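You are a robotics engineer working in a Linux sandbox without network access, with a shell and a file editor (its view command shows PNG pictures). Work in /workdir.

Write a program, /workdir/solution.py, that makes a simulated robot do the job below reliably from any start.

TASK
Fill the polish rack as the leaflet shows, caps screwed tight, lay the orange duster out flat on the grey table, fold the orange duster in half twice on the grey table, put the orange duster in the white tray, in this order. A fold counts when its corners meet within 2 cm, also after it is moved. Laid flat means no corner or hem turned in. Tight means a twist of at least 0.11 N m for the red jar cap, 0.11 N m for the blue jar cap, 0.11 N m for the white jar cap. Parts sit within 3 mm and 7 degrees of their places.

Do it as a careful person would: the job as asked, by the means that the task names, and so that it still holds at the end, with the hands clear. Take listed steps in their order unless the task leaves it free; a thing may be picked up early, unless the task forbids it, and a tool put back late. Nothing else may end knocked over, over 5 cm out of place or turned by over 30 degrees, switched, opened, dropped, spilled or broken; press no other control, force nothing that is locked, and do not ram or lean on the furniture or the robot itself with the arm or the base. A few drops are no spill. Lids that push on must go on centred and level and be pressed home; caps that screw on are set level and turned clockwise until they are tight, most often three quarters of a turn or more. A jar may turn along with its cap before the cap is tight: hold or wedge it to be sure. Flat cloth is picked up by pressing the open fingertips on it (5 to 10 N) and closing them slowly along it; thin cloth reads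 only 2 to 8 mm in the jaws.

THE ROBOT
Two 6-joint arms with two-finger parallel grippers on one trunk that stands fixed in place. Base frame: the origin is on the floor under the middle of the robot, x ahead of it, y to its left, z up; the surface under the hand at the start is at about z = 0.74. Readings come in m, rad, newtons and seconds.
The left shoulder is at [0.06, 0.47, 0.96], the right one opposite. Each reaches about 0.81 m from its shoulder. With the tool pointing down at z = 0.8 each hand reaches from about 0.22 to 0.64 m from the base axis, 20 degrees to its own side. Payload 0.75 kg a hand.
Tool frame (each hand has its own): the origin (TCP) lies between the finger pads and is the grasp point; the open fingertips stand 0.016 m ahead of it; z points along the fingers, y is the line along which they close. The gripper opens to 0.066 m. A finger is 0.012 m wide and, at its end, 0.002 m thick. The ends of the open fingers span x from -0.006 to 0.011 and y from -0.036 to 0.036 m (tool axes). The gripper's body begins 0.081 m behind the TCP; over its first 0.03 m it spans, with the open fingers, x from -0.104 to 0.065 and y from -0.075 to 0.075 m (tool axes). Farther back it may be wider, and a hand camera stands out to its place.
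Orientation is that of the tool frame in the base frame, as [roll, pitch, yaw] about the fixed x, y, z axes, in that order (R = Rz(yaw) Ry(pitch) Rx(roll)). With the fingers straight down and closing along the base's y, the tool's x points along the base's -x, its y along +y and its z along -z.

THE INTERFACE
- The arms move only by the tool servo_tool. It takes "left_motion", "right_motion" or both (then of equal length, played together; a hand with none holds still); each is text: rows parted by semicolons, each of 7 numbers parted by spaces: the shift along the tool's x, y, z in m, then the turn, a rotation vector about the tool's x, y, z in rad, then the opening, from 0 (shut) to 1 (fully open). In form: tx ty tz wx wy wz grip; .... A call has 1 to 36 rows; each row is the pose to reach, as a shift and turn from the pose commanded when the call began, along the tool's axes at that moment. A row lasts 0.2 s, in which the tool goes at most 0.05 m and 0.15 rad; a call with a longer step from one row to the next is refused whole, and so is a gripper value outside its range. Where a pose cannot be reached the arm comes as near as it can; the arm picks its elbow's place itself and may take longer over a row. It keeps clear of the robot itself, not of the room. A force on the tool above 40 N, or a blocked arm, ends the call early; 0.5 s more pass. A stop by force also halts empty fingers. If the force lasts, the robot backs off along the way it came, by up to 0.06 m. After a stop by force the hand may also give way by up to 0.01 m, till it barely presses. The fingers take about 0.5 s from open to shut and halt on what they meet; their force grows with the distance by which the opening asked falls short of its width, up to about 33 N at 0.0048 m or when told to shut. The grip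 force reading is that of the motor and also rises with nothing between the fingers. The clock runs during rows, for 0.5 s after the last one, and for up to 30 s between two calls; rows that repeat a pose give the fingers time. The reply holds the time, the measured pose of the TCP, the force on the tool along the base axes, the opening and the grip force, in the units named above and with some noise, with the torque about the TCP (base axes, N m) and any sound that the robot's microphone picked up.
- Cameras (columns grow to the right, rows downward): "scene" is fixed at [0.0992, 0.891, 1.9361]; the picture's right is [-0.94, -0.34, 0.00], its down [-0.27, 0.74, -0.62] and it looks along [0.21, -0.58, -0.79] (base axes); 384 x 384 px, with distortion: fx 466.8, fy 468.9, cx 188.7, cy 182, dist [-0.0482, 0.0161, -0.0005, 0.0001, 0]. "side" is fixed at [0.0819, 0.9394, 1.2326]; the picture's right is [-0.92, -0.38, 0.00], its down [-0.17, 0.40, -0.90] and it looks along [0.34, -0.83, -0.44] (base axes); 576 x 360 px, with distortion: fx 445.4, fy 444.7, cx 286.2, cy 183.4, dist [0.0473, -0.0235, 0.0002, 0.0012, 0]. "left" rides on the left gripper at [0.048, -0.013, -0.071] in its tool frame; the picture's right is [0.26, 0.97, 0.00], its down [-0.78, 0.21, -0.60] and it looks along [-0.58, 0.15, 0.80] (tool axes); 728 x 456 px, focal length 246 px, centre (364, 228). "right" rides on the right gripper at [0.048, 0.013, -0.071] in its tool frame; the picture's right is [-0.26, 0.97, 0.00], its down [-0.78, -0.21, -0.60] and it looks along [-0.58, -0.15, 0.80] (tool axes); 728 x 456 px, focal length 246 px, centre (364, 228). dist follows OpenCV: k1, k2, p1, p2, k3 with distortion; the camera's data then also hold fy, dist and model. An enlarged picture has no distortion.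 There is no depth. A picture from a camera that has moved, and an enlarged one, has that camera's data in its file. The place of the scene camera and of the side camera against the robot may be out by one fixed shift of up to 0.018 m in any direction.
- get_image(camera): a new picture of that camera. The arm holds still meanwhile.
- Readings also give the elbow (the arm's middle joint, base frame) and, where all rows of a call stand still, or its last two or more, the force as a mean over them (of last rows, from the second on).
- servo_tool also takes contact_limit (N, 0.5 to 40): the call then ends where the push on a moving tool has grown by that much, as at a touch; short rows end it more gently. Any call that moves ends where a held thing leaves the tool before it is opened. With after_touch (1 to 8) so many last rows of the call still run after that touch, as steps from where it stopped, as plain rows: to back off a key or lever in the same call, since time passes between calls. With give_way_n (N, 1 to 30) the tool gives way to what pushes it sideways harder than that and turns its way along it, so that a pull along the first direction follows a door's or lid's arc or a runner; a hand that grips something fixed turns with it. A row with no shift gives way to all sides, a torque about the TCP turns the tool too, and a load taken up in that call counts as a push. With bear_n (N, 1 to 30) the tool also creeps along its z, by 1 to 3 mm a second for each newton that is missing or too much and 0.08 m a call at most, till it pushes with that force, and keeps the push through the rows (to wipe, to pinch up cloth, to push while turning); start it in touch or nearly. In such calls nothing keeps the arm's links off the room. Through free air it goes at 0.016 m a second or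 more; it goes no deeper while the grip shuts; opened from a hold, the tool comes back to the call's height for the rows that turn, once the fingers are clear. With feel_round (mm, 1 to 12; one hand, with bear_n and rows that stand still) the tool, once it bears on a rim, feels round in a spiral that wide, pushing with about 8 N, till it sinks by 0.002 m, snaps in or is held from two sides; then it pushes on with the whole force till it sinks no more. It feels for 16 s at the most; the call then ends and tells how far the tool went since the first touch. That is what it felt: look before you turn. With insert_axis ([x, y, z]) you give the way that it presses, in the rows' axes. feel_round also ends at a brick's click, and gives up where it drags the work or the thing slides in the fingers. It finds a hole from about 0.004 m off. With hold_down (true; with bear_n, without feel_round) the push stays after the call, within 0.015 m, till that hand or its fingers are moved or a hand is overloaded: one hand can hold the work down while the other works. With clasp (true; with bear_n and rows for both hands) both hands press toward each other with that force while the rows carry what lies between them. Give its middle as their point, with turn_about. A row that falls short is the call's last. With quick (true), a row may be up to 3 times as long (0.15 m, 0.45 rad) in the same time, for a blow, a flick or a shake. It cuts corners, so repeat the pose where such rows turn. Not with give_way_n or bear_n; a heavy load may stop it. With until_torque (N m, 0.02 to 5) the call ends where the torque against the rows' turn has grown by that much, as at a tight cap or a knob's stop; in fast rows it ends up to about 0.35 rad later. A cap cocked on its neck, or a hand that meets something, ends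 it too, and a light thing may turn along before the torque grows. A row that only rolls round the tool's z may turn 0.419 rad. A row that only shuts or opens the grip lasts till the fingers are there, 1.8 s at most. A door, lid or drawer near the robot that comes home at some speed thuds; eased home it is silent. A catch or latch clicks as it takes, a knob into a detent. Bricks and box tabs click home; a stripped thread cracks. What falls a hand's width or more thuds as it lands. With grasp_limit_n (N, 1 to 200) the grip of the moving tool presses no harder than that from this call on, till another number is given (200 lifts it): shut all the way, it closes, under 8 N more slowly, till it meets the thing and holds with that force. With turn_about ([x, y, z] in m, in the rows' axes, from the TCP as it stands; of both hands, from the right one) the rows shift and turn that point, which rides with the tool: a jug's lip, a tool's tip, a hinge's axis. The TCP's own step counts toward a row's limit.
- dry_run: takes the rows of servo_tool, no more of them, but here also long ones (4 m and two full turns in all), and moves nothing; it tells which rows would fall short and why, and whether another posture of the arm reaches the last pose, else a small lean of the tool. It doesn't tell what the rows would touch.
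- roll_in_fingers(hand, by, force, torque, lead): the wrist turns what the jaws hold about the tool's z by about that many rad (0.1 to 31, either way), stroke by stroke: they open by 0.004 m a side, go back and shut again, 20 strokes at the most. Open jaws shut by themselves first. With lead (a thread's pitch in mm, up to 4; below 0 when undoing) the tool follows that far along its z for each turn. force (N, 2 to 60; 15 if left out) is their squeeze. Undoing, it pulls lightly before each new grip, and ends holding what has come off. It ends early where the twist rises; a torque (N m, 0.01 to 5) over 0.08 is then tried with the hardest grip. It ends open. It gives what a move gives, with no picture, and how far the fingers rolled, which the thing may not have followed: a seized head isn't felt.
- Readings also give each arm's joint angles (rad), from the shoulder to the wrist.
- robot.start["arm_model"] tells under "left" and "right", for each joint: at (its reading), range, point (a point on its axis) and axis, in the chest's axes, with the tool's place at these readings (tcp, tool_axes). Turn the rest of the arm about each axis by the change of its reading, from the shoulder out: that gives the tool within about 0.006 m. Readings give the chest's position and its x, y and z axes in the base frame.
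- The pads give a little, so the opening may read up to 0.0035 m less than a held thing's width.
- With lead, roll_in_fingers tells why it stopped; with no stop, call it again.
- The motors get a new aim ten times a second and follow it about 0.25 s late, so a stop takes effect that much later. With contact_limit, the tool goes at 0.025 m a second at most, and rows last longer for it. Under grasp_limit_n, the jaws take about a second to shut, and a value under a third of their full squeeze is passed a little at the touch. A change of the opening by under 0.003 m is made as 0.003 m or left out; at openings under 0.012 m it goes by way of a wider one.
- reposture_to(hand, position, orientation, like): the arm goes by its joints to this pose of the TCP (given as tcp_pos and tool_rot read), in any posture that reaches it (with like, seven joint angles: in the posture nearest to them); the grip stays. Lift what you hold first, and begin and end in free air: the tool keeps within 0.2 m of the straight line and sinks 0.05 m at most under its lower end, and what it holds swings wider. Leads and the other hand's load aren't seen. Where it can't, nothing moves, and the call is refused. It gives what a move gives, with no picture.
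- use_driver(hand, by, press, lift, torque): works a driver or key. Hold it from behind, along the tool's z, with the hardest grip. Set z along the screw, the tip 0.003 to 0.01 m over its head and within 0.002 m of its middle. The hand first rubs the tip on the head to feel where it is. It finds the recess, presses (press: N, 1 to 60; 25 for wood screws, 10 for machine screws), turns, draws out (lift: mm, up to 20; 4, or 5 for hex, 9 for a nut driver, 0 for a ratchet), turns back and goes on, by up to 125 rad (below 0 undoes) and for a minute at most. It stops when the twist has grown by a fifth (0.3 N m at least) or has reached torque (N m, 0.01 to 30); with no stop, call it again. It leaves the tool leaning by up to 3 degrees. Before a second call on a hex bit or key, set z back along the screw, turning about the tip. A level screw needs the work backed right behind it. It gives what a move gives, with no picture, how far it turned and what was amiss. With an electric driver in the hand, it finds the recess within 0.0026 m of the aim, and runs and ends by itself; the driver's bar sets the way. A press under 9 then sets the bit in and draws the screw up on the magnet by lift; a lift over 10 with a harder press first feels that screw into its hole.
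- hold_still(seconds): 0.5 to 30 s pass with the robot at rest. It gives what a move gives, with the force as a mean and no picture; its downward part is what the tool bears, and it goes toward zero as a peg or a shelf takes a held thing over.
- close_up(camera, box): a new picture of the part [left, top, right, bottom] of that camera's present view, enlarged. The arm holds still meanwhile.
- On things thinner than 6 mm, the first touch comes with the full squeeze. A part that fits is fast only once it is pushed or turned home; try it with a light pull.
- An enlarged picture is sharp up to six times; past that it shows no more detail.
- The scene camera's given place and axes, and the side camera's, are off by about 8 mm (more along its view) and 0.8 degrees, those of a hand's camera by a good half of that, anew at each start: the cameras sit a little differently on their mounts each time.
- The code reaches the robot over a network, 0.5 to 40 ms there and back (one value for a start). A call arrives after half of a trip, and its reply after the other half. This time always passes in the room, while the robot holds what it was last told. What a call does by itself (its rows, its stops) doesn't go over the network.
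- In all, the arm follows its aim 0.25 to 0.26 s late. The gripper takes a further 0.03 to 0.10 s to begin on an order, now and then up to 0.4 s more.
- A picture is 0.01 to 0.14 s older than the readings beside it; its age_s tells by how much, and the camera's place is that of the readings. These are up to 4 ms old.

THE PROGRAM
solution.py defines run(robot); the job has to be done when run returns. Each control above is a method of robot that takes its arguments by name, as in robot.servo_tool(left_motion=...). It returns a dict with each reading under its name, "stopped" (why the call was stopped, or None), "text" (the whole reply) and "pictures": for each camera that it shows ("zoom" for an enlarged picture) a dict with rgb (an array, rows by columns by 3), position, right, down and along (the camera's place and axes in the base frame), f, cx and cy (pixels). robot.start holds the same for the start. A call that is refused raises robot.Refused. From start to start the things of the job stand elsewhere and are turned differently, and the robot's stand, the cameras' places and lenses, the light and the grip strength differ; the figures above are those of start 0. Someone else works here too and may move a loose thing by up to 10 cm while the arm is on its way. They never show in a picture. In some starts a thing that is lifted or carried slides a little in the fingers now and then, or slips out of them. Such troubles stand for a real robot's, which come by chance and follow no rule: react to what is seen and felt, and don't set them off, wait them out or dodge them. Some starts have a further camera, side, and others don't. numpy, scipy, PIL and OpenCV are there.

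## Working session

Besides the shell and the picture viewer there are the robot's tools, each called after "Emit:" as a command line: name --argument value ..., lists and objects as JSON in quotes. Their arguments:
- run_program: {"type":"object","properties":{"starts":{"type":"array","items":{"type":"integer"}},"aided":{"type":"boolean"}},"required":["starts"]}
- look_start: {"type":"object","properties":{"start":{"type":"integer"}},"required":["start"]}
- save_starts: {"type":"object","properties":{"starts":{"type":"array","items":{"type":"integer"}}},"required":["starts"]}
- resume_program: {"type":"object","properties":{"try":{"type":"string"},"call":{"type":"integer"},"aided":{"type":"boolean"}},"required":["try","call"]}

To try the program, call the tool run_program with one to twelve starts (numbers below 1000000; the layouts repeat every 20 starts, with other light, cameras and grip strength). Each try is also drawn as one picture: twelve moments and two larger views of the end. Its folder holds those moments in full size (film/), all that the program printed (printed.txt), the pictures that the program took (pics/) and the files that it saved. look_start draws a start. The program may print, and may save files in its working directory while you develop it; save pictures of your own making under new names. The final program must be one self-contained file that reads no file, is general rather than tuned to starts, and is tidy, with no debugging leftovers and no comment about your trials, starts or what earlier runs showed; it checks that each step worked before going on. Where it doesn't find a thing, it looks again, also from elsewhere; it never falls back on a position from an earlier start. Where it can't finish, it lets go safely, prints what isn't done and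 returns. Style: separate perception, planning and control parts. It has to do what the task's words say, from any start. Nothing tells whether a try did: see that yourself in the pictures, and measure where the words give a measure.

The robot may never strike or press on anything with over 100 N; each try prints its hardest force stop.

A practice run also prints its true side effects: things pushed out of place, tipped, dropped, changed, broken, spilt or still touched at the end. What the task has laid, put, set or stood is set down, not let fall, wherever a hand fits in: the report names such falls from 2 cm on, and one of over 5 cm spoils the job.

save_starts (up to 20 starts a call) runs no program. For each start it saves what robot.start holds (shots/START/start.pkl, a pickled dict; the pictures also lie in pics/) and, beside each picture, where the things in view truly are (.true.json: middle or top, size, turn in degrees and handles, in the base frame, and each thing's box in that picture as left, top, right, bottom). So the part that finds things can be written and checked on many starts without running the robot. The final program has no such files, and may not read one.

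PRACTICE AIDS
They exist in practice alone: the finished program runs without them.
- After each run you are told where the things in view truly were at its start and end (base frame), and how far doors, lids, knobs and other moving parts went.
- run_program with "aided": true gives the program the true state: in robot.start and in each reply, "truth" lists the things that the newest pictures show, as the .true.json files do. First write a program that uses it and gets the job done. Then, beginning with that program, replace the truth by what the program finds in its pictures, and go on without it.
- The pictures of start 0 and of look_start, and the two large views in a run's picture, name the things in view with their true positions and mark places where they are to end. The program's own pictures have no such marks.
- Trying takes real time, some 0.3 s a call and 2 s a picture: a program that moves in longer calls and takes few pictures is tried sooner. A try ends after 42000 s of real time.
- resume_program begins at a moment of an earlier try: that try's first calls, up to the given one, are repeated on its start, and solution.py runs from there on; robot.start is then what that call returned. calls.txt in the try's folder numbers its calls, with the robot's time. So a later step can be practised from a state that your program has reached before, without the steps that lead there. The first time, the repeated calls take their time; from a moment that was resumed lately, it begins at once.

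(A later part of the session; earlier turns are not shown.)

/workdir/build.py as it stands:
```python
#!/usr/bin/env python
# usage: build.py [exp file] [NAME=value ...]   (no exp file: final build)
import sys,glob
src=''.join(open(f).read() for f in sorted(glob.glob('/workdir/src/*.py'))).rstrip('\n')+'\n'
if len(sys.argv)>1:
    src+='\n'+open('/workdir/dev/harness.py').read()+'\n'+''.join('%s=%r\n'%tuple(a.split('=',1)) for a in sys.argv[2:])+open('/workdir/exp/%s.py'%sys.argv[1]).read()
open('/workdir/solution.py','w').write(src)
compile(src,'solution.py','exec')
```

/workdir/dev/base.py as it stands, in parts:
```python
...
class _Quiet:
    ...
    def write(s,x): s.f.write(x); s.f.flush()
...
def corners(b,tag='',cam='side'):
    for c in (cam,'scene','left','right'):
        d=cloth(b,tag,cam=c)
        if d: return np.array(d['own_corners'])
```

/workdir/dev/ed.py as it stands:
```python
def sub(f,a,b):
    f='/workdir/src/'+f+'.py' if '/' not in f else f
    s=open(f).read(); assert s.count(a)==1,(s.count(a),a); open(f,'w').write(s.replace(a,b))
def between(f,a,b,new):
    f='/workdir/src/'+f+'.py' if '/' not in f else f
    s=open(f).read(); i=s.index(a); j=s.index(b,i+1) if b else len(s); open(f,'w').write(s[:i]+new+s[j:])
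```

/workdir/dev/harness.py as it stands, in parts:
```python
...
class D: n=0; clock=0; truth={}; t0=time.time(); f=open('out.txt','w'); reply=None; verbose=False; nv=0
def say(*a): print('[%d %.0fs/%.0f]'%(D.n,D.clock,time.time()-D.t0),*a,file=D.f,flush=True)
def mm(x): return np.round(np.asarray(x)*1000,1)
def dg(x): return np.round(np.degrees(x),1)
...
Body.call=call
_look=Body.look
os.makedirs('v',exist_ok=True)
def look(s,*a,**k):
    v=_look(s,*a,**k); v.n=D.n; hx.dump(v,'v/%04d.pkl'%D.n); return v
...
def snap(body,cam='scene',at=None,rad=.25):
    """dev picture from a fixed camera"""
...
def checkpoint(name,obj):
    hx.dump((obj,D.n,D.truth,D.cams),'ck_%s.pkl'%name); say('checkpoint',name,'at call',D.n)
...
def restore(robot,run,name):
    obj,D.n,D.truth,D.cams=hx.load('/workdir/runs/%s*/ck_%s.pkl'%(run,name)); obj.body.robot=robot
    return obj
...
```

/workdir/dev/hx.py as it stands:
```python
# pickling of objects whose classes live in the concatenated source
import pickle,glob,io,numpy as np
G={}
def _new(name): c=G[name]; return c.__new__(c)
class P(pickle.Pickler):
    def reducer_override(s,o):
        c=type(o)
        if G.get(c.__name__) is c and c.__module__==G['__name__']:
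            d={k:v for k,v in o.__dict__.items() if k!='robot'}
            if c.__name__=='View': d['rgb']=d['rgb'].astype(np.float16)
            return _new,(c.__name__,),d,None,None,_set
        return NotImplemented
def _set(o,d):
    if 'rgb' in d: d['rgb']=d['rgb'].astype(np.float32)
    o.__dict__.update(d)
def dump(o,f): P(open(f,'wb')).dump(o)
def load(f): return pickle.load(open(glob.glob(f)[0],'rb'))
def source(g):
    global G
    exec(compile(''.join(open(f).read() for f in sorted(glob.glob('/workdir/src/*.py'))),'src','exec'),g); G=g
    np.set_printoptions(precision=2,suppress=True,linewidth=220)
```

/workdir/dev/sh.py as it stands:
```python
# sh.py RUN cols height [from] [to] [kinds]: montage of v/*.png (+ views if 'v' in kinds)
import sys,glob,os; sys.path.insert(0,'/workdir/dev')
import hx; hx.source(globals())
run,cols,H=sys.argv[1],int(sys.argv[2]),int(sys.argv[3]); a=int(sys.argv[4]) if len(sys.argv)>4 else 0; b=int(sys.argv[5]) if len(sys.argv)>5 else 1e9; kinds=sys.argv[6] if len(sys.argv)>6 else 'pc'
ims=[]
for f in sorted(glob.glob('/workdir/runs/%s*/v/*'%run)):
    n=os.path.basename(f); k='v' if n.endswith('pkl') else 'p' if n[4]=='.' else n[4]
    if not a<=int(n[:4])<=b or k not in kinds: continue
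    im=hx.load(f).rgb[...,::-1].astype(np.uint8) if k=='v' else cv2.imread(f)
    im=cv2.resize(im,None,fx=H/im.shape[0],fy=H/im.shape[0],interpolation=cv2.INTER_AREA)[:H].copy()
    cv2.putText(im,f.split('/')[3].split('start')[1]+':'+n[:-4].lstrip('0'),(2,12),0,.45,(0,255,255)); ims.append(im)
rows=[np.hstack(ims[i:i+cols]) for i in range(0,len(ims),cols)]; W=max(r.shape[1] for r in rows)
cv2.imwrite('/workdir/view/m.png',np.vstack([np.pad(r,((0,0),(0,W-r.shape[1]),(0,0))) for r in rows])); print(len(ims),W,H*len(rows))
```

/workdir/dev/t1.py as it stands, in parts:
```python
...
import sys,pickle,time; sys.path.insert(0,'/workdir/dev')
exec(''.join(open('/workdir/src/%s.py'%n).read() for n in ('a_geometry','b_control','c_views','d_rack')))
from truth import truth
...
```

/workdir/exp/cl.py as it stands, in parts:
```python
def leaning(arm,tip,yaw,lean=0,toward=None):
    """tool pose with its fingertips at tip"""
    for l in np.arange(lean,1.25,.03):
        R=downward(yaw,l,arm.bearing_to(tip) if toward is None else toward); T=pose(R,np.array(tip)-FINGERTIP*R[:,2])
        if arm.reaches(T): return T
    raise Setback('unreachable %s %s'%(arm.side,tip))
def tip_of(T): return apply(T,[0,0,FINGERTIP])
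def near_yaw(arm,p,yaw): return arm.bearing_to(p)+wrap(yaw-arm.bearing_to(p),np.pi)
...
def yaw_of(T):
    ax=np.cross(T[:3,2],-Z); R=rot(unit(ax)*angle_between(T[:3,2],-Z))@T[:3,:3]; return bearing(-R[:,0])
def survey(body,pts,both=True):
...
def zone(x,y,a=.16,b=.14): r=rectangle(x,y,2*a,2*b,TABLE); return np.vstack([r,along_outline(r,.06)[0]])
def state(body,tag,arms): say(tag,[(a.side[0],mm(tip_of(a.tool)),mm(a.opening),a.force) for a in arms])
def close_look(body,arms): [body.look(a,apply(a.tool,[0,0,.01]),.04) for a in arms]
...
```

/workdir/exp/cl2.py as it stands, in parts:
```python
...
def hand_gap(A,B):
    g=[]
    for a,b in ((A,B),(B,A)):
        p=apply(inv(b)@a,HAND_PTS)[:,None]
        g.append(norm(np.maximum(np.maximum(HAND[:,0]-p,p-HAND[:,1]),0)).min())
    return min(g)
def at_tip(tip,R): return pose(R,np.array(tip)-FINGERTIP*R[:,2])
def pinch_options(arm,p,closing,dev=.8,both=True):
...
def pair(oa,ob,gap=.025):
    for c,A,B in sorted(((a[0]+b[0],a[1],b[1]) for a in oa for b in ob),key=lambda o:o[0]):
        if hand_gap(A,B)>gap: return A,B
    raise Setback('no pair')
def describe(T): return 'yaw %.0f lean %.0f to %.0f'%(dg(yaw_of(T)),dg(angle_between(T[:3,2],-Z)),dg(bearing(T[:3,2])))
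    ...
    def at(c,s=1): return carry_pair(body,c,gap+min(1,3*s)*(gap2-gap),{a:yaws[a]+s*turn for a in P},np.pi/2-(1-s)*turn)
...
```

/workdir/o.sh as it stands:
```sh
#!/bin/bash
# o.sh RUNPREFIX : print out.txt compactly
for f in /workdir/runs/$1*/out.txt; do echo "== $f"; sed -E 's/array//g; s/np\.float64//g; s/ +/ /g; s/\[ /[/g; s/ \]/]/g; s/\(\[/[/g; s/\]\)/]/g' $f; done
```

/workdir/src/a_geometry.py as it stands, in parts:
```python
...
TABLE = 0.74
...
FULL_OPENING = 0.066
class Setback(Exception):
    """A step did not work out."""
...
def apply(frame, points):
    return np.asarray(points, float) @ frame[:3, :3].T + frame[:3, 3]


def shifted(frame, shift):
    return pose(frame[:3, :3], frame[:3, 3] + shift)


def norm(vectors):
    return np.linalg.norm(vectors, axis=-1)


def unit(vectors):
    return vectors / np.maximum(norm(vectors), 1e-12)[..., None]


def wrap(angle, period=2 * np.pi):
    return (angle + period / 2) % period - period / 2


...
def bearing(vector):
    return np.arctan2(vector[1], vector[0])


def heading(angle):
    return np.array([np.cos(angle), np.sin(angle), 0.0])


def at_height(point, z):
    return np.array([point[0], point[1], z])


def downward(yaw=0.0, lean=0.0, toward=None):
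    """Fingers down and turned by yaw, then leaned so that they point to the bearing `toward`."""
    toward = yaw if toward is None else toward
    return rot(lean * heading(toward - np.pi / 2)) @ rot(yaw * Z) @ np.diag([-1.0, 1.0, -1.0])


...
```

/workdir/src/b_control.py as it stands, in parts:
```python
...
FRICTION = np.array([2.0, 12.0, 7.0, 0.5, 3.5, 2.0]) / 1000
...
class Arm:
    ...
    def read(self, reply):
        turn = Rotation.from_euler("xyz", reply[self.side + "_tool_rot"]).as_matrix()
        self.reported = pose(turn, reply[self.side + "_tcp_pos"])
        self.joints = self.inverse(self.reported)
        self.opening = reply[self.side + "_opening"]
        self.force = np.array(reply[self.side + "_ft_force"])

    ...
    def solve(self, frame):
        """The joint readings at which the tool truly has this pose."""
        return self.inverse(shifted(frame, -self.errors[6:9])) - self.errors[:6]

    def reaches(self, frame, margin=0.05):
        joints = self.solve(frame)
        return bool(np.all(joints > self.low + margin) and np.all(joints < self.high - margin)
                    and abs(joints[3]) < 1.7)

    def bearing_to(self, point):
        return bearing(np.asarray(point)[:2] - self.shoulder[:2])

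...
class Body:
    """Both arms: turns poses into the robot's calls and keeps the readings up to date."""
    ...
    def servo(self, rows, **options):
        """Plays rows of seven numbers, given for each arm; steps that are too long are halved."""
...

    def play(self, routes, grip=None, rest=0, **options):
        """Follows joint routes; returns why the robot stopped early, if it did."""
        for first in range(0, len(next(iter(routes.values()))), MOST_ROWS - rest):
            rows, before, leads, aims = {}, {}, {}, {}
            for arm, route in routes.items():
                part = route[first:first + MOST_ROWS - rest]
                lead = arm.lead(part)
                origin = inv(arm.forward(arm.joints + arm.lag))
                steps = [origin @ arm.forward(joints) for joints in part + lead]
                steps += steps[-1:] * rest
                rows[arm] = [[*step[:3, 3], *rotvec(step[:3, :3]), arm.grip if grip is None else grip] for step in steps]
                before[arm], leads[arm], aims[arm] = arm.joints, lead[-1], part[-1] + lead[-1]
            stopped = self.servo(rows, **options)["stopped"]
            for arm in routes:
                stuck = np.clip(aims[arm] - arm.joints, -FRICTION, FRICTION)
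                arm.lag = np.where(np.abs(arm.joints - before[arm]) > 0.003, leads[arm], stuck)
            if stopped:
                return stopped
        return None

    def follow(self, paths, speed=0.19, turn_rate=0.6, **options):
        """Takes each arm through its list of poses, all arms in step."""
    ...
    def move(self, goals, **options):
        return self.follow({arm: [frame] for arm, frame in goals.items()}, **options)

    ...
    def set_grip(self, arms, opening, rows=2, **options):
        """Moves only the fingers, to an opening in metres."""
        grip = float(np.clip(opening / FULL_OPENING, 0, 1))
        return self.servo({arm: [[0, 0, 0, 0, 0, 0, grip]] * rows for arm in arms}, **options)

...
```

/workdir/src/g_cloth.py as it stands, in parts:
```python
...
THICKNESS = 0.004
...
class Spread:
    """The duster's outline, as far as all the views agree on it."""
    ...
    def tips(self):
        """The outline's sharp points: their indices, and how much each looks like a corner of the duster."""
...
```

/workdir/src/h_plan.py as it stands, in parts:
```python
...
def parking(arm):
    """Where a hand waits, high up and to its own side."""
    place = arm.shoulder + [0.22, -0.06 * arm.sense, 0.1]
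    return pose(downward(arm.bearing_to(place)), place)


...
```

View /workdir/view/m.png

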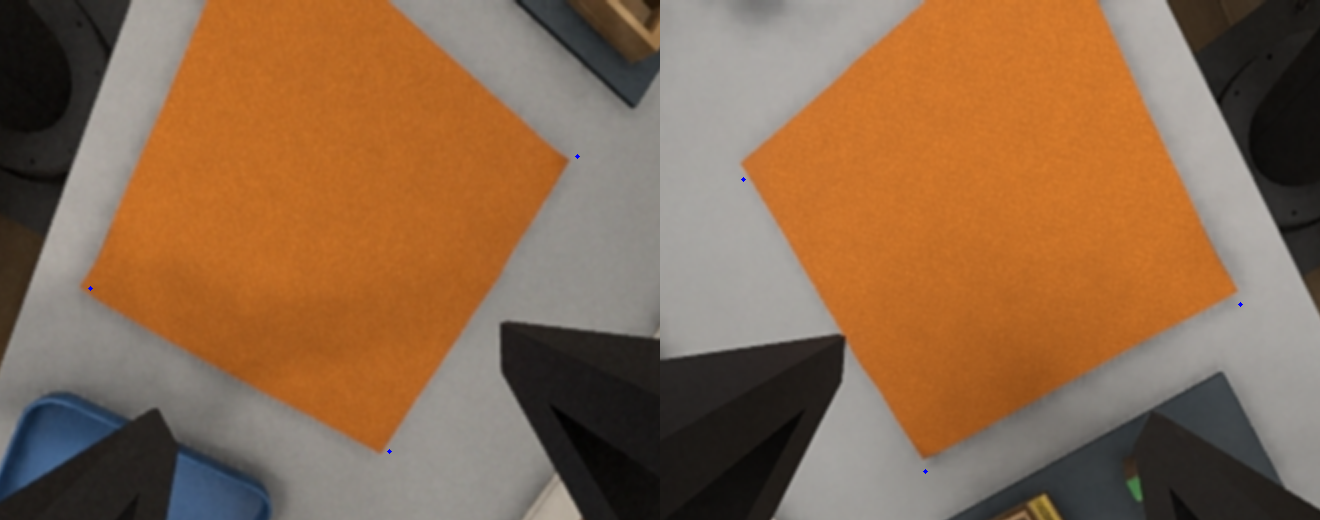

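```bash
cd /workdir && cat > exp/cl3.py <<'EOF'
exec(open('/workdir/exp/cl2.py').read())
def corners_of(sp):
    idx,like=sp.tips(); P=sp.at(idx[np.argsort(-like)[:4]]); c=P.mean(0)
    return [P[np.argmax((P-c)@d)] for d in ([1,1,0],[1,-1,0],[-1,1,0],[-1,-1,0])]
def refine(body,arm,p,z=TABLE+THICKNESS):
    v=body.look(arm,[p],.06); sp=Spread([v],z); idx,like=sp.tips()
    ok=[(norm((sp.at(i)-p)[:2]),i) for i,l in zip(idx,like) if l>.3]
    if not ok or min(ok)[0]>.025: say('  no corner',arm.side); return p
    q=sp.at(min(ok)[1]); say('  corner',arm.side,mm(q-p)); return q
def pinch2(body,G,width=.044,depth=.008,rows=8,look=1):
    arms=list(G); g=width/FULL_OPENING
    body.move({a:shifted(G[a],.02*Z) for a in G},speed=.1,grip=g)
    body.move({a:shifted(G[a],-depth*Z) for a in G},speed=.05,rest=1); state(body,' down',arms)
    if look>1: close_look(body,arms)
    r=body.servo({a:[[0,0,0,0,0,0,x] for x in [*np.linspace(g,0,rows+1)[1:],0]] for a in G})
    if r['stopped']: body.set_grip(arms,0,4)
    state(body,' shut',arms)
def fold1(body,sp,inset=.012,short=.012,H=.11,endlean=.5):
    L,R=body.arms; fl,fr,nl,nr=corners_of(sp); c=(fl+fr+nl+nr)/4
    src={L:fl,R:fr}; dst={L:nl,R:nr}
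    def plan(): return dict(zip(body.arms,pair(*[pinch_options(a,at_height(src[a]+inset*unit(c-src[a]),TABLE+.002),unit(c-src[a]),.3) for a in body.arms])))
    G=plan(); body.move({a:shifted(G[a],.06*Z) for a in G},grip=1)
    for a in G:
        q=refine(body,a,src[a]); G[a]=shifted(G[a],(q-src[a])*[1,1,0]); src[a]=q
    say('pinch',[describe(T) for T in G.values()]); pinch2(body,G,look=2)
    u=unit(nl+nr-fl-fr); W={a:[] for a in G}
    for a in G:
        y0=yaw_of(a.tool); mid=bearing(u)+np.pi/2; y1=y0+2*wrap(mid-y0,np.pi); p0=tip_of(a.tool)
        p1=at_height(dst[a]+short*unit(c-dst[a]),TABLE+.018)
        for s in np.linspace(0,1,11)[1:]:
            p=p0+(p1-p0)*(.5*s+.5*(1-np.cos(np.pi*s))/2)+H*np.sin(np.pi*s)*Z
            W[a].append(leaning(a,p,y0+(y1-y0)*s,endlean*s,a.bearing_to(p)*(1-s)+s*bearing(c-dst[a])))
    say([mm(hand_gap(a,b)) for a,b in zip(*W.values())],[describe(w[-1]) for w in W.values()])
    body.follow({a:W[a][:2] for a in G},speed=.1); state(body,' lifted',G); close_look(body,G)
    body.follow({a:W[a][2:5] for a in G},speed=.12); snap(body,'side',c+.05*Z,.25)
    body.follow({a:W[a][5:] for a in G},speed=.12); snap(body,'side',c+.05*Z,.25); state(body,' laid',G); [body.look(a,apply(a.tool,[0,0,.01]),.06) for a in G]
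    body.set_grip(list(G),.02)
    body.follow({a:[shifted(a.tool,.025*unit(dst[a]-c)+.005*Z),shifted(a.tool,.03*unit(dst[a]-c)+.08*Z)] for a in G},speed=.12); snap(body,'side',c+.02*Z,.2)
EOF
cat > exp/x3.py <<'EOF'
exec(open('/workdir/exp/cl3.py').read())
def run(robot):
    b=restore(robot,'017_start7','s2'); body=b.body; y=-.03; xn=.35
    sp=Spread([hx.load('/workdir/runs/017*/v/%04d.pkl'%k) for k in (85,87)])
    fold1(body,sp)
    sp=survey(body,zone(.41,y,.08)); checkpoint('f1',(b,sp) and b); hx.dump(sp,'sp.pkl')
EOF
./build.py x3
```

```text
(no output)
```

Emit:
resume_program --try "017_start7" --call 87 --aided true

```text
start 7: the program crashed; ended at 207 s after 8 calls; force stops 0; side effects: duster is still touched; picture: runs/018_start7/film.png
truly, at the start (base frame, m): coarse compound jar middle [0.485, 0.348, 0.773], turned -90.0 degrees; fine compound jar middle [0.485, 0.286, 0.773], turned -90.0 degrees; finish compound jar middle [0.492, 0.459, 0.771], turned 99.0 degrees; rough sanding block middle [0.45, 0.193, 0.774], turned -90.0 degrees; smooth sanding block middle [0.45, 0.239, 0.774], turned -90.0 degrees; red jar cap middle [0.415, 0.286, 0.753], turned 90.0 degrees; blue jar cap middle [0.406, 0.444, 0.753], turned -120.0 degrees; white jar cap middle [0.43, 0.389, 0.753], turned -86.0 degrees; orange duster middle [0.408, -0.352, 0.764], its own corners [[0.422, -0.334, 0.747], [0.479, -0.415, 0.75], [0.459, -0.319, 0.789], [0.319, -0.239, 0.782]], 32% lying open; grey table top [0.648, -0.005, 0.74], turned -90.0 degrees; linen tray top [0.708, -0.382, 0.744], turned -71.0 degrees; blue dish middle [0.435, -0.36, 0.755], turned -92.0 degrees; hard rubber board middle [0.51, 0.305, 0.743], turned -90.0 degrees
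truly, at the end (base frame, m): coarse compound jar middle [0.485, 0.348, 0.773], turned -90.0 degrees; fine compound jar middle [0.485, 0.286, 0.773], turned -90.0 degrees; finish compound jar middle [0.492, 0.459, 0.771], turned 99.0 degrees; rough sanding block middle [0.45, 0.193, 0.774], turned -90.0 degrees; smooth sanding block middle [0.45, 0.239, 0.774], turned -90.0 degrees; red jar cap middle [0.415, 0.286, 0.753], turned 90.0 degrees; blue jar cap middle [0.406, 0.444, 0.753], turned -120.0 degrees; white jar cap middle [0.43, 0.389, 0.753], turned -86.0 degrees; orange duster middle [0.493, -0.03, 0.743], its own corners [[0.361, 0.114, 0.746], [0.35, -0.161, 0.744], [0.605, -0.149, 0.753], [0.612, 0.088, 0.764]], 98% lying open; linen tray top [0.708, -0.382, 0.744], turned -71.0 degrees; beech polish rack middle [0.58, 0.305, 0.759], turned -90.0 degrees; hard rubber board middle [0.51, 0.305, 0.743], turned -90.0 degrees; white tray middle [0.708, -0.382, 0.752], turned -71.0 degrees; blue dish middle [0.435, -0.36, 0.755], turned -92.0 degrees; polish leaflet middle [0.881, -0.001, 0.873], turned -90.0 degrees
Traceback (most recent call last):
  File "solution.py", line 777, in run
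    fold1(body,sp)
    ~~~~~^^^^^^^^^
  File "<string>", line 32, in fold1
  File "<string>", line 6, in leaning
<run_path>.Setback: unreachable left [0.3 0.1 0.8]
```

```bash
cd /workdir && ./o.sh 018 | cut -c1-300 && python dev/sh.py 018 4 240 0 200 pcv
```

```text
== /workdir/runs/018_start7/out.txt
[89 188s/79] corner left [2.8 3.9 0.]
[90 188s/80] corner right [0.9 0.3 0.]
[90 188s/80] pinch ['yaw -49 lean 29 to -49', 'yaw 38 lean 12 to 38']
[92 190s/82] down [('l', [612. , 82.2, 745.9], (43.7), [-3.6, 1.7, 9.6]), ('r', [599.5, -164.2, 744.1], (44.0), [-12.5, -7.5, 11.7])]
[95 207s/121] shut [('l', [611.2, 77.1, 745.5], (4.0), [1.2, -3.3, 9.1]), ('r', [598.6, -155.4, 744.3], (4.0), [0.2, 3.7, 10.4])]
4 1532 240
```

View /workdir/view/m.png

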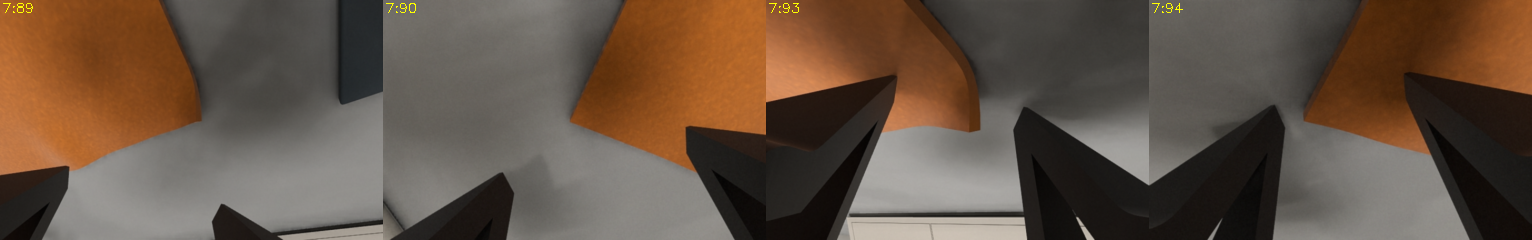

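```bash
cd /workdir
cat > exp/cl3.py <<'EOF'
exec(open('/workdir/exp/cl2.py').read())
LEANS=np.array(sorted([(a,b,0) for a in np.arange(-15,16)*.08 for b in np.arange(-15,16)*.08],key=lambda v:np.hypot(*v[:2])))
def stance(arm,tip,yaw,lean=np.zeros(3)):
    for l in LEANS+lean:
        T=at_tip(tip,downward(yaw,norm(l),bearing(l)))
        if norm(l)<1.2 and arm.reaches(T,.08) and arm.solve(T)[4]>.35: return T
    raise Setback('unreachable %s %s'%(arm.side,mm(tip)))
def corners_of(sp):
    idx,like=sp.tips(); P=sp.at(idx[np.argsort(-like)[:4]]); c=P.mean(0)
    return [P[np.argmax((P-c)@d)] for d in ([1,1,0],[1,-1,0],[-1,1,0],[-1,-1,0])]
def refine(body,arm,p,z=TABLE+THICKNESS,tol=.025):
    v=body.look(arm,[p],.06); sp=Spread([v],z); idx,like=sp.tips()
    ok=[(norm((sp.at(i)-p)[:2]),i) for i,l in zip(idx,like) if l>.3 and (not len(sp.unseen) or norm(sp.unseen-sp.at(i)).min()>.008)]
    if not ok or min(ok)[0]>tol: say('  no corner',arm.side); return p
    q=sp.at(min(ok)[1]); say('  corner',arm.side,mm(q-p)); return q
def pinch2(body,G,width=.044,depth=.008,look=1):
    arms=list(G); g=width/FULL_OPENING
    body.move({a:shifted(G[a],.02*Z) for a in G},speed=.1,grip=g)
    body.move({a:shifted(G[a],-depth*Z) for a in G},speed=.05,rest=1); state(body,' down',arms)
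    if look>1: close_look(body,arms)
    ws=[*np.arange(width-.006,.012,-.006),0,0]
    r=body.servo({a:[[0,0,.0002*(k+1),0,0,0,w/FULL_OPENING] for k,w in enumerate(ws)] for a in G})
    if r['stopped']: body.set_grip(arms,0,2)
    state(body,' shut',arms)
def fold1(body,sp,inset=.012,short=.012,H=.11,endlean=.4):
    L,R=body.arms; fl,fr,nl,nr=corners_of(sp); c=(fl+fr+nl+nr)/4
    src={L:fl,R:fr}; dst={L:nl,R:nr}
    def plan(): return dict(zip(body.arms,pair(*[pinch_options(a,at_height(src[a]+inset*unit(c-src[a]),TABLE+.002),unit(c-src[a]),.3) for a in body.arms])))
    G=plan(); body.move({a:shifted(G[a],.06*Z) for a in G},grip=1)
    for a in G:
        q=refine(body,a,src[a]); G[a]=shifted(G[a],(q-src[a])*[1,1,0]); src[a]=q
    say('pinch',[describe(T) for T in G.values()]); pinch2(body,G,look=1)
    u=unit(nl+nr-fl-fr); P0={a:(tip_of(a.tool),yaw_of(a.tool)) for a in G}
    def way(a,ss):
        p0,y0=P0[a]; y1=y0+2*wrap(bearing(u)+np.pi/2-y0,np.pi); p1=at_height(dst[a]+short*unit(c-dst[a]),TABLE+.018)
        return [stance(a,p0+(p1-p0)*(.5*s+.5*(1-np.cos(np.pi*s))/2)+H*np.sin(np.pi*s)*Z,y0+(y1-y0)*s,endlean*s*unit(c-dst[a])) for s in ss]
    body.follow({a:way(a,[.1,.2]) for a in G},speed=.1); state(body,' lifted',G); close_look(body,G)
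    body.follow({a:way(a,[.3,.4,.5,.6,.7]) for a in G},speed=.12); snap(body,'side',c+.05*Z,.25)
    for a in G: dst[a]=refine(body,a,dst[a]-.015*u,tol=.04)
    body.follow({a:way(a,[.8,.9,1]) for a in G},speed=.12); snap(body,'side',c+.05*Z,.25); state(body,' laid',G); [body.look(a,apply(a.tool,[0,0,.01]),.06) for a in G]
    say([describe(a.tool) for a in G]); body.set_grip(list(G),.02,1)
    body.follow({a:[shifted(a.tool,.025*unit(dst[a]-c)+.005*Z),shifted(a.tool,.03*unit(dst[a]-c)+.08*Z)] for a in G},speed=.12); snap(body,'side',c+.02*Z,.2)
EOF
./build.py x3
```

```text
(no output)
```

Emit:
resume_program --try "017_start7" --call 87 --aided true

```text
start 7: the program ran to its end; ended at 220 s after 24 calls; force stops 0; side effects: none; picture: runs/019_start7/film.png
truly, at the start (base frame, m): coarse compound jar middle [0.485, 0.348, 0.773], turned -90.0 degrees; fine compound jar middle [0.485, 0.286, 0.773], turned -90.0 degrees; finish compound jar middle [0.492, 0.459, 0.771], turned 99.0 degrees; rough sanding block middle [0.45, 0.193, 0.774], turned -90.0 degrees; smooth sanding block middle [0.45, 0.239, 0.774], turned -90.0 degrees; red jar cap middle [0.415, 0.286, 0.753], turned 90.0 degrees; blue jar cap middle [0.406, 0.444, 0.753], turned -120.0 degrees; white jar cap middle [0.43, 0.389, 0.753], turned -86.0 degrees; orange duster middle [0.408, -0.352, 0.764], its own corners [[0.422, -0.334, 0.747], [0.479, -0.415, 0.75], [0.459, -0.319, 0.789], [0.319, -0.239, 0.782]], 32% lying open; grey table top [0.648, -0.005, 0.74], turned -90.0 degrees; linen tray top [0.708, -0.382, 0.744], turned -71.0 degrees; blue dish middle [0.435, -0.36, 0.755], turned -92.0 degrees; hard rubber board middle [0.51, 0.305, 0.743], turned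 -90.0 degrees
truly, at the end (base frame, m): coarse compound jar middle [0.485, 0.348, 0.773], turned -90.0 degrees; fine compound jar middle [0.485, 0.286, 0.773], turned -90.0 degrees; finish compound jar middle [0.492, 0.459, 0.771], turned 99.0 degrees; rough sanding block middle [0.45, 0.193, 0.774], turned -90.0 degrees; smooth sanding block middle [0.45, 0.239, 0.774], turned -90.0 degrees; red jar cap middle [0.415, 0.286, 0.753], turned 90.0 degrees; blue jar cap middle [0.406, 0.444, 0.753], turned -120.0 degrees; white jar cap middle [0.43, 0.389, 0.753], turned -86.0 degrees; orange duster middle [0.4, -0.033, 0.746], its own corners [[0.367, 0.114, 0.743], [0.336, -0.16, 0.743], [0.313, -0.164, 0.746], [0.33, 0.101, 0.743]], 55% lying open; grey table top [0.648, -0.005, 0.74], turned -90.0 degrees; linen tray top [0.708, -0.382, 0.744], turned -71.0 degrees; blue dish middle [0.435, -0.36, 0.755], turned -92.0 degrees; hard rubber board middle [0.51, 0.305, 0.743], turned -90.0 degrees; beech polish rack middle [0.58, 0.305, 0.759], turned -90.0 degrees
```

```bash
cd /workdir && ./o.sh 019 | cut -c1-300 && python dev/sh.py 019 4 240 92 200 pcv
```

```text
== /workdir/runs/019_start7/out.txt
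[89 188s/3] corner left [2.4 4.6 0.]
[90 188s/4] corner right [1.7 0.8 0.]
[90 188s/4] pinch ['yaw -49 lean 29 to -49', 'yaw 38 lean 12 to 38']
[92 190s/6] down [('l', [610.9, 83.4, 745.6], (43.7), [-11.8, 7.1, 11.7]), ('r', [600.4, -162.9, 744.1], (44.0), [-12.6, -8.4, 12.9])]
[93 198s/23] shut [('l', [611.5, 77.5, 745.8], (6.2), [-5. , 0.6, 10.3]), ('r', [598.4, -153.1, 744.3], (6.5), [-9.5, -3.3, 11.])]
[94 200s/28] lifted [('l', [567.2, 79.4, 798.2], (2.5), [-13.8, 7.9, -0.9]), ('r', [554.6, -157. , 788.5], (2.5), [15.2, 13. , -3.2])]
[99 203s/42] corner left [7. 10. 0.]
[100 203s/43] corner right [-12.1 1.5 0.]
[102 206s/52] laid [('l', [372.4, 100.1, 767.3], (2.5), [-0.6, -9.2, 3.2]), ('r', [344.3, -149.2, 765.5], (2.5), [1.8, 9.4, 2.2])]
[104 206s/53] ['yaw -138 lean 21 to -63', 'yaw 136 lean 19 to 21']
[111 220s/73] survey 2 area 0.54 unseen 0 [(448, -178, (0.98)), (480, 89, (0.99)), (328, 89, (0.86)), (308, -165, (0.79))] 
 truth [[367, 114, 743], [336, -160, 743], [313, -164, 746], [330, 101, 743]], 'top', 0.756, 'open', 0.55)
[111 220s/73] checkpoint f1 at call 111
12 1535 720
```

View /workdir/view/m.png

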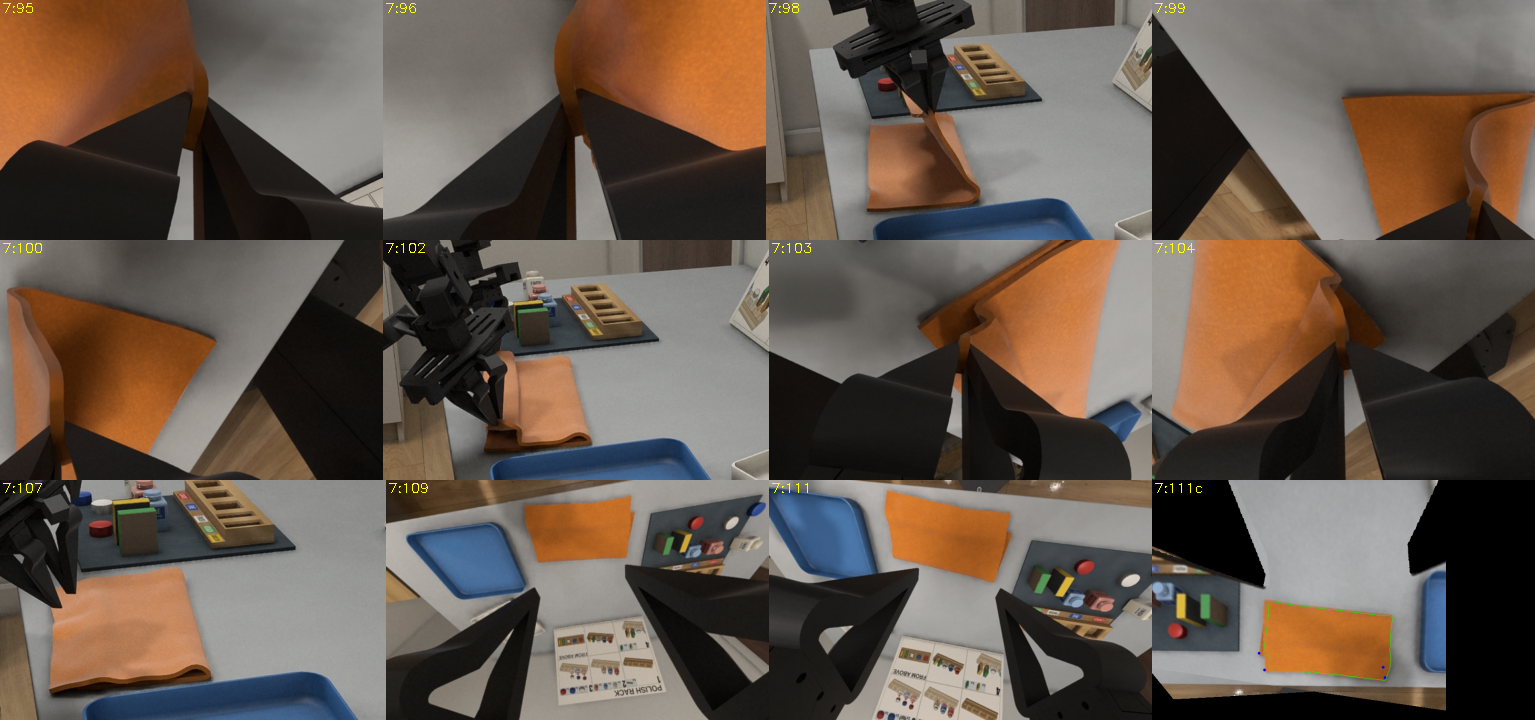

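```bash
cd /workdir && python - <<'EOF'
import sys; sys.path.insert(0,'dev')
from ed import *
sub('b_control','''def play(self, routes, grip=None, rest=0, **options):''','''def play(self, routes, grip=None, rest=0, pressing=False, **options):''')
sub('b_control','''                stuck = np.clip(aims[arm] - arm.joints, -FRICTION, FRICTION)
                arm.lag = np.where(np.abs(arm.joints - before[arm]) > 0.003, leads[arm], stuck)
''','''                stuck = np.clip(aims[arm] - arm.joints, -FRICTION, FRICTION)
                arm.lag = np.where(np.abs(arm.joints - before[arm]) > 0.003, leads[arm], stuck)
                if pressing and not stopped:
                    arm.lag = aims[arm] - arm.joints
''')
sub('dev/harness.py','''_look=Body.look''','''_play=Body.play
def play(s,routes,*a,**k):
    before={arm:(arm.joints.copy(),arm.lag.copy(),D.n) for arm in routes}; r=_play(s,routes,*a,**k)
    with open('moves.txt','a') as f:
        for arm,route in routes.items():
            if not r and not k.get('pressing') and D.n==before[arm][2]+1: print(int(arm.sense),*np.round(np.r_[before[arm][0],before[arm][1],route[-1],arm.joints,arm.lag,k.get('rest',0),len(route)],5),file=f)
    return r
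Body.play=play
_look=Body.look''')
sub('exp/cl3.py',"speed=.05,rest=1); state","speed=.05,rest=1,pressing=True); state")
sub('exp/cl3.py',"[0,0,.0002*(k+1),","[0,0,0,")
sub('exp/cl3.py',"width-.006,.012,-.006","width-.008,.012,-.008")
s=open('exp/cl3.py').read(); s=s[:s.index('def fold1')]+'''
def fold1(body,sp,inset=.012,short=.018,H=.085,endlean=.4):
    L,R=body.arms; fl,fr,nl,nr=corners_of(sp); c=(fl+fr+nl+nr)/4
    src={L:fl,R:fr}; dst={L:nl,R:nr}
    def plan(): return dict(zip(body.arms,pair(*[pinch_options(a,at_height(src[a]+inset*unit(c-src[a]),TABLE+.002),unit(c-src[a]),.3) for a in body.arms])))
    G=plan(); body.move({a:shifted(G[a],.06*Z) for a in G},grip=1)
    for a in G:
        q=refine(body,a,src[a]); G[a]=shifted(G[a],(q-src[a])*[1,1,0]); src[a]=q
    say('pinch',[describe(T) for T in G.values()]); pinch2(body,G,look=1)
    u=unit(nl+nr-fl-fr); P0={a:(tip_of(a.tool),yaw_of(a.tool)) for a in G}
    def way(a,ss):
        p0,y0=P0[a]; y1=y0+2*wrap(bearing(u)+np.pi/2-y0,np.pi); p1=at_height(dst[a]-short*u+.008*unit(sum(dst.values())-2*dst[a]),TABLE+.014)
        return [stance(a,p0+(p1-p0)*s+H*np.sin(np.pi*s**.75)*Z,y0+(y1-y0)*min(1,s/.8),endlean*s*unit(c-dst[a])) for s in ss]
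    body.follow({a:way(a,[.05,.15,.3,.45,.6,.7]) for a in G},speed=.12); snap(body,'side',c+.05*Z,.25); state(body,' mid',G)
    for a in G: dst[a]=refine(body,a,dst[a]-.015*u,tol=.04)
    u=unit(np.cross(Z,dst[L]-dst[R]))
    body.follow({a:way(a,[.8,.9]) for a in G},speed=.1)
    body.follow({a:way(a,[1]) for a in G},speed=.06); snap(body,'side',c+.05*Z,.25); state(body,' laid',G); say(mm(dst[L]),mm(dst[R]))
    say([describe(a.tool) for a in G]); body.set_grip(list(G),.02,1)
    body.follow({a:[shifted(a.tool,.02*unit(dst[a]-c)+.015*Z),shifted(a.tool,.03*unit(dst[a]-c)+.08*Z)] for a in G},speed=.12); snap(body,'side',c+.02*Z,.2)
def box_of(sp):
    (x,y),(w,h),a=cv2.minAreaRect(sp.outline[:,:2].astype(np.float32)); a=np.radians(a)
    if w>h: w,h,a=h,w,a+np.pi/2
    a=wrap(a,np.pi); return np.array([x,y,TABLE]),heading(a),heading(a+np.pi/2),w,h
def fold2(body,sp,arm,share=.4,inset=.012,short=.025,H=.085,tilt=.14,width=.05):
    c,ex,ey,w,h=box_of(sp); say('box',mm(c),dg(bearing(ex)),mm(w),mm(h)); u=ey*arm.sense
    other=body.arms[arm is body.left]; src=c-u*h/2+(share-.5)*w*ex; dst=src+u*h
    y0=near_yaw(arm,src,bearing(u)-np.pi/2); G=stance(arm,at_height(src+inset*u,TABLE+.004),y0,tilt*u); say(describe(G))
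    body.move({other:parking(other),arm:shifted(G,.06*Z)},grip=1); body.look(arm,[src],.1)
    pinch2(body,{arm:G},width=width,look=2); p0=tip_of(arm.tool); p1=at_height(dst-short*u-.015*u,TABLE+.026)
    def way(ss): return {arm:[stance(arm,p0+(p1-p0)*s+H*np.sin(np.pi*s**.75)*Z,y0,-.3*s*u) for s in ss]}
    body.follow(way([.05,.15]),speed=.1); close_look(body,[arm]); state(body,' lifted',[arm])
    body.follow(way([.3,.45,.6,.7]),speed=.12); snap(body,'side',c+.05*Z,.2); body.look(arm,[dst],.1)
    body.follow(way([.8,.9]),speed=.1); body.follow(way([1]),speed=.06); snap(body,'side',c+.05*Z,.2); state(body,' laid',[arm]); say(describe(arm.tool))
    body.set_grip([arm],.025,1)
    body.follow({arm:[shifted(arm.tool,.02*u+.015*Z),shifted(arm.tool,.03*u+.08*Z)]},speed=.12); snap(body,'side',c+.02*Z,.2)
'''
open('exp/cl3.py','w').write(s)
EOF
cat > exp/x3.py <<'EOF'
exec(open('/workdir/exp/cl3.py').read())
def run(robot):
    b=restore(robot,'017_start7','s2'); body=b.body; y=-.03; xn=.35
    sp=Spread([hx.load('/workdir/runs/017*/v/%04d.pkl'%k) for k in (85,87)])
    fold1(body,sp)
    b.sp=sp=survey(body,zone(.41,y,.08)); checkpoint('f1',b)
    fold2(body,sp,body.right)
    b.sp=sp=survey(body,zone(.41,y,.08)); checkpoint('f2',b)
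EOF
./build.py x3
```

```text
(no output)
```

Emit:
resume_program --try "017_start7" --call 87 --aided true

```text
start 7: the program crashed; ended at 234 s after 35 calls; force stops 0; side effects: duster is still touched; picture: runs/020_start7/film.png
truly, at the start (base frame, m): coarse compound jar middle [0.485, 0.348, 0.773], turned -90.0 degrees; fine compound jar middle [0.485, 0.286, 0.773], turned -90.0 degrees; finish compound jar middle [0.492, 0.459, 0.771], turned 99.0 degrees; rough sanding block middle [0.45, 0.193, 0.774], turned -90.0 degrees; smooth sanding block middle [0.45, 0.239, 0.774], turned -90.0 degrees; red jar cap middle [0.415, 0.286, 0.753], turned 90.0 degrees; blue jar cap middle [0.406, 0.444, 0.753], turned -120.0 degrees; white jar cap middle [0.43, 0.389, 0.753], turned -86.0 degrees; orange duster middle [0.408, -0.352, 0.764], its own corners [[0.422, -0.334, 0.747], [0.479, -0.415, 0.75], [0.459, -0.319, 0.789], [0.319, -0.239, 0.782]], 32% lying open; grey table top [0.648, -0.005, 0.74], turned -90.0 degrees; linen tray top [0.708, -0.382, 0.744], turned -71.0 degrees; blue dish middle [0.435, -0.36, 0.755], turned -92.0 degrees; hard rubber board middle [0.51, 0.305, 0.743], turned -90.0 degrees
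truly, at the end (base frame, m): coarse compound jar middle [0.485, 0.348, 0.773], turned -90.0 degrees; fine compound jar middle [0.485, 0.286, 0.773], turned -90.0 degrees; finish compound jar middle [0.492, 0.459, 0.771], turned 99.0 degrees; rough sanding block middle [0.45, 0.193, 0.774], turned -90.0 degrees; smooth sanding block middle [0.45, 0.239, 0.774], turned -90.0 degrees; red jar cap middle [0.415, 0.286, 0.753], turned 90.0 degrees; blue jar cap middle [0.406, 0.444, 0.753], turned -120.0 degrees; white jar cap middle [0.43, 0.389, 0.753], turned -86.0 degrees; orange duster middle [0.423, 0.028, 0.753], its own corners [[0.362, 0.105, 0.743], [0.394, 0.027, 0.77], [0.374, 0.08, 0.788], [0.365, 0.104, 0.749]], 27% lying open; grey table top [0.648, -0.005, 0.74], turned -90.0 degrees; linen tray top [0.708, -0.382, 0.744], turned -71.0 degrees; hard rubber board middle [0.51, 0.305, 0.743], turned -90.0 degrees; beech polish rack middle [0.58, 0.305, 0.759], turned -90.0 degrees; blue dish middle [0.435, -0.36, 0.755], turned -92.0 degrees
Traceback (most recent call last):
  File "solution.py", line 789, in run
    fold2(body,sp,body.right)
    ~~~~~^^^^^^^^^^^^^^^^^^^^
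  File "<string>", line 60, in fold2
  File "solution.py", line 270, in follow
    raise Setback(f"the {arm.side} hand cannot reach {np.round(frames[-1][:3, 3], 3)}")
<run_path>.Setback: the right hand cannot reach [0.4 0.1 0.9]
```

```bash
cd /workdir && ./o.sh 020 | cut -c1-300 && python dev/sh.py 020 4 240 98 200 pcv
```

```text
== /workdir/runs/020_start7/out.txt
[89 188s/3] corner left [2.6 4.4 0.]
[90 188s/4] corner right [0.9 -1.2 0.]
[90 188s/4] pinch ['yaw -49 lean 29 to -49', 'yaw 38 lean 12 to 38']
[92 190s/7] down [('l', [611.8, 82.9, 745.8], (43.7), [-10.3, 6.1, 9.6]), ('r', [599.4, -165.7, 744.2], (44.0), [-9.7, -6.3, 12.2])]
[93 198s/25] shut [('l', [611.5, 77.5, 745.9], (2.5), [-0.8, -2.5, 7.9]), ('r', [598.1, -158. , 744.1], (2.8), [3.7, 3.9, 12.6])]
[95 202s/40] mid [('l', [432.8, 90.9, 805.3], (2.2), [8.4, -11.8, -2.7]), ('r', [422.8, -154.6, 806.3], (2.5), [7.4, 9.5, -2.6])]
[96 202s/41] corner left [4.9 8. 0.]
[97 202s/42] corner right [-5.4 2. 0.]
[100 205s/54] laid [('l', [380.1, 98.7, 759.5], (2.2), [0.5, -8. , 2.7]), ('r', [358.9, -151.6, 757.8], (2.5), [2.5, 9.2, 2.6])]
[100 205s/54] [360.6 110.3 744.] [338.1 -159. 744.]
[100 205s/54] ['yaw -141 lean 21 to -62', 'yaw 132 lean 18 to 64']
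[107 218s/73] survey 2 area 0.50 unseen 0 [(467, -177, (0.97)), (494, 91, (1.0)), (362, 105, (0.99)), (336, -159, (0.95))] 
 truth [[364, 115, 743], [341, -158, 743], [345, -154, 751], [367, 115, 749]], 'top', 0.755, 'open', 0.53)
[107 218s/73] checkpoint f1 at call 107
[107 218s/73] box [414.3 -35.2 740.] -5.4 137.7 277.2
[107 218s/73] yaw -5 lean 8 to 85
[111 224s/79] down [('r', [388.8, -158.6, 743.5], (50.8), [-5.1, -3.8, 21.9])]
[113 227s/88] shut [('r', [391.4, -154.5, 743.3], (12.7), [-2.9, -0.9, 14.5])]
[115 228s/93] lifted [('r', [392.3, -124.6, 802.7], (12.4), [-7.3, -8.3, 0.7])]
[121 233s/109] laid [('r', [410.7, 60.8, 758.4], (12.1), [9.5, 16.3, 0.])]
[121 233s/109] yaw -5 lean 16 to 38
11 1538 720
```

View /workdir/view/m.png

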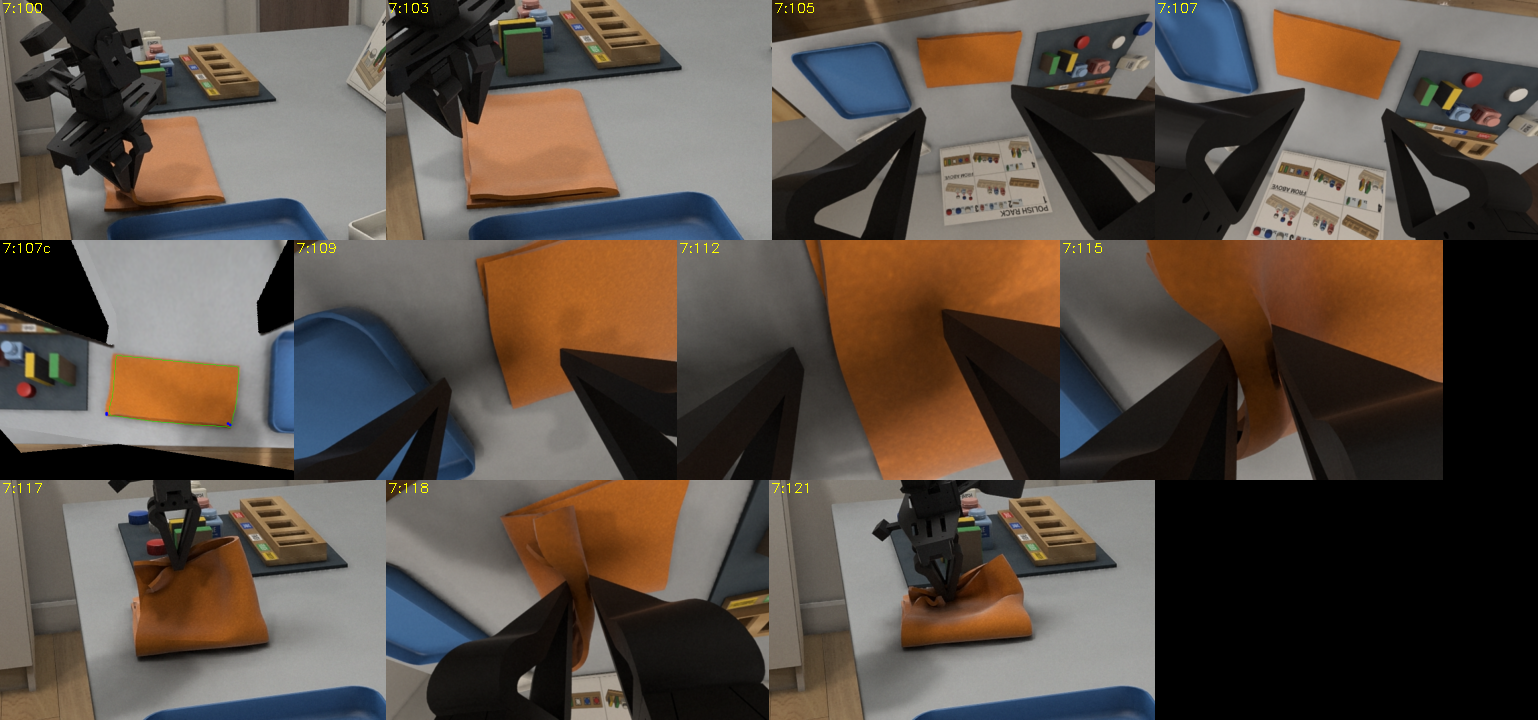

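```bash
cd /workdir
cat > exp/x4.py <<'EOF'
exec(open('/workdir/exp/cl3.py').read())
def trial(body,arm,p,u,inner,width,tilt,depth,corner,tag):
    inset=inner-width/2
    y0=near_yaw(arm,p,bearing(u)-np.pi/2); G=stance(arm,at_height(p+inset*u,TABLE+.004),y0,tilt*u)
    other=body.arms[arm is body.left]
    body.move({other:parking(other),arm:shifted(G,.06*Z)},grip=1)
    if corner: q=refine(body,arm,p)
    else:
        sp=Spread([body.look(arm,[p],.06)],TABLE+.006); P=sp.outline; P=P[np.abs(np.cross(P-p,u)[:,2])<.006]; q=P[np.argmin(norm(P-p))]
    G=shifted(G,(q-p)*[1,1,0]); say('TRIAL',tag,inner,width,tilt,depth,describe(G),mm(q-p))
    pinch2(body,{arm:G},width=width,depth=depth,look=2); T=arm.tool
    body.move({arm:shifted(T,.035*Z+.01*u)},speed=.08); state(body,' lifted',[arm]); close_look(body,[arm])
    body.move({arm:shifted(T,.012*Z-.004*u)},speed=.08); body.set_grip([arm],.025,1)
    body.follow({arm:[shifted(arm.tool,-.02*u+.015*Z),shifted(arm.tool,-.02*u+.08*Z)]},speed=.12)
def run(robot):
    b=restore(robot,'020_start7','f1'); body=b.body; L,R=body.arms
    fl,fr,nl,nr=corners_of(b.sp); c,ex,ey,w,h=box_of(b.sp)
    exec(TRIALS)
EOF
./build.py x4 "TRIALS=trial(body,R,nr,unit(ex+ey),.032,.044,.08,.008,1,'corner')
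trial(body,L,nl,unit(ex-ey),.022,.034,.12,.008,1,'corner')
trial(body,R,(nr+fr)/2,ey,.018,.03,.08,.008,0,'edge')
trial(body,L,(nl+fl)/2,-ey,.024,.034,.3,.008,0,'edge')"
```

```text
(no output)
```

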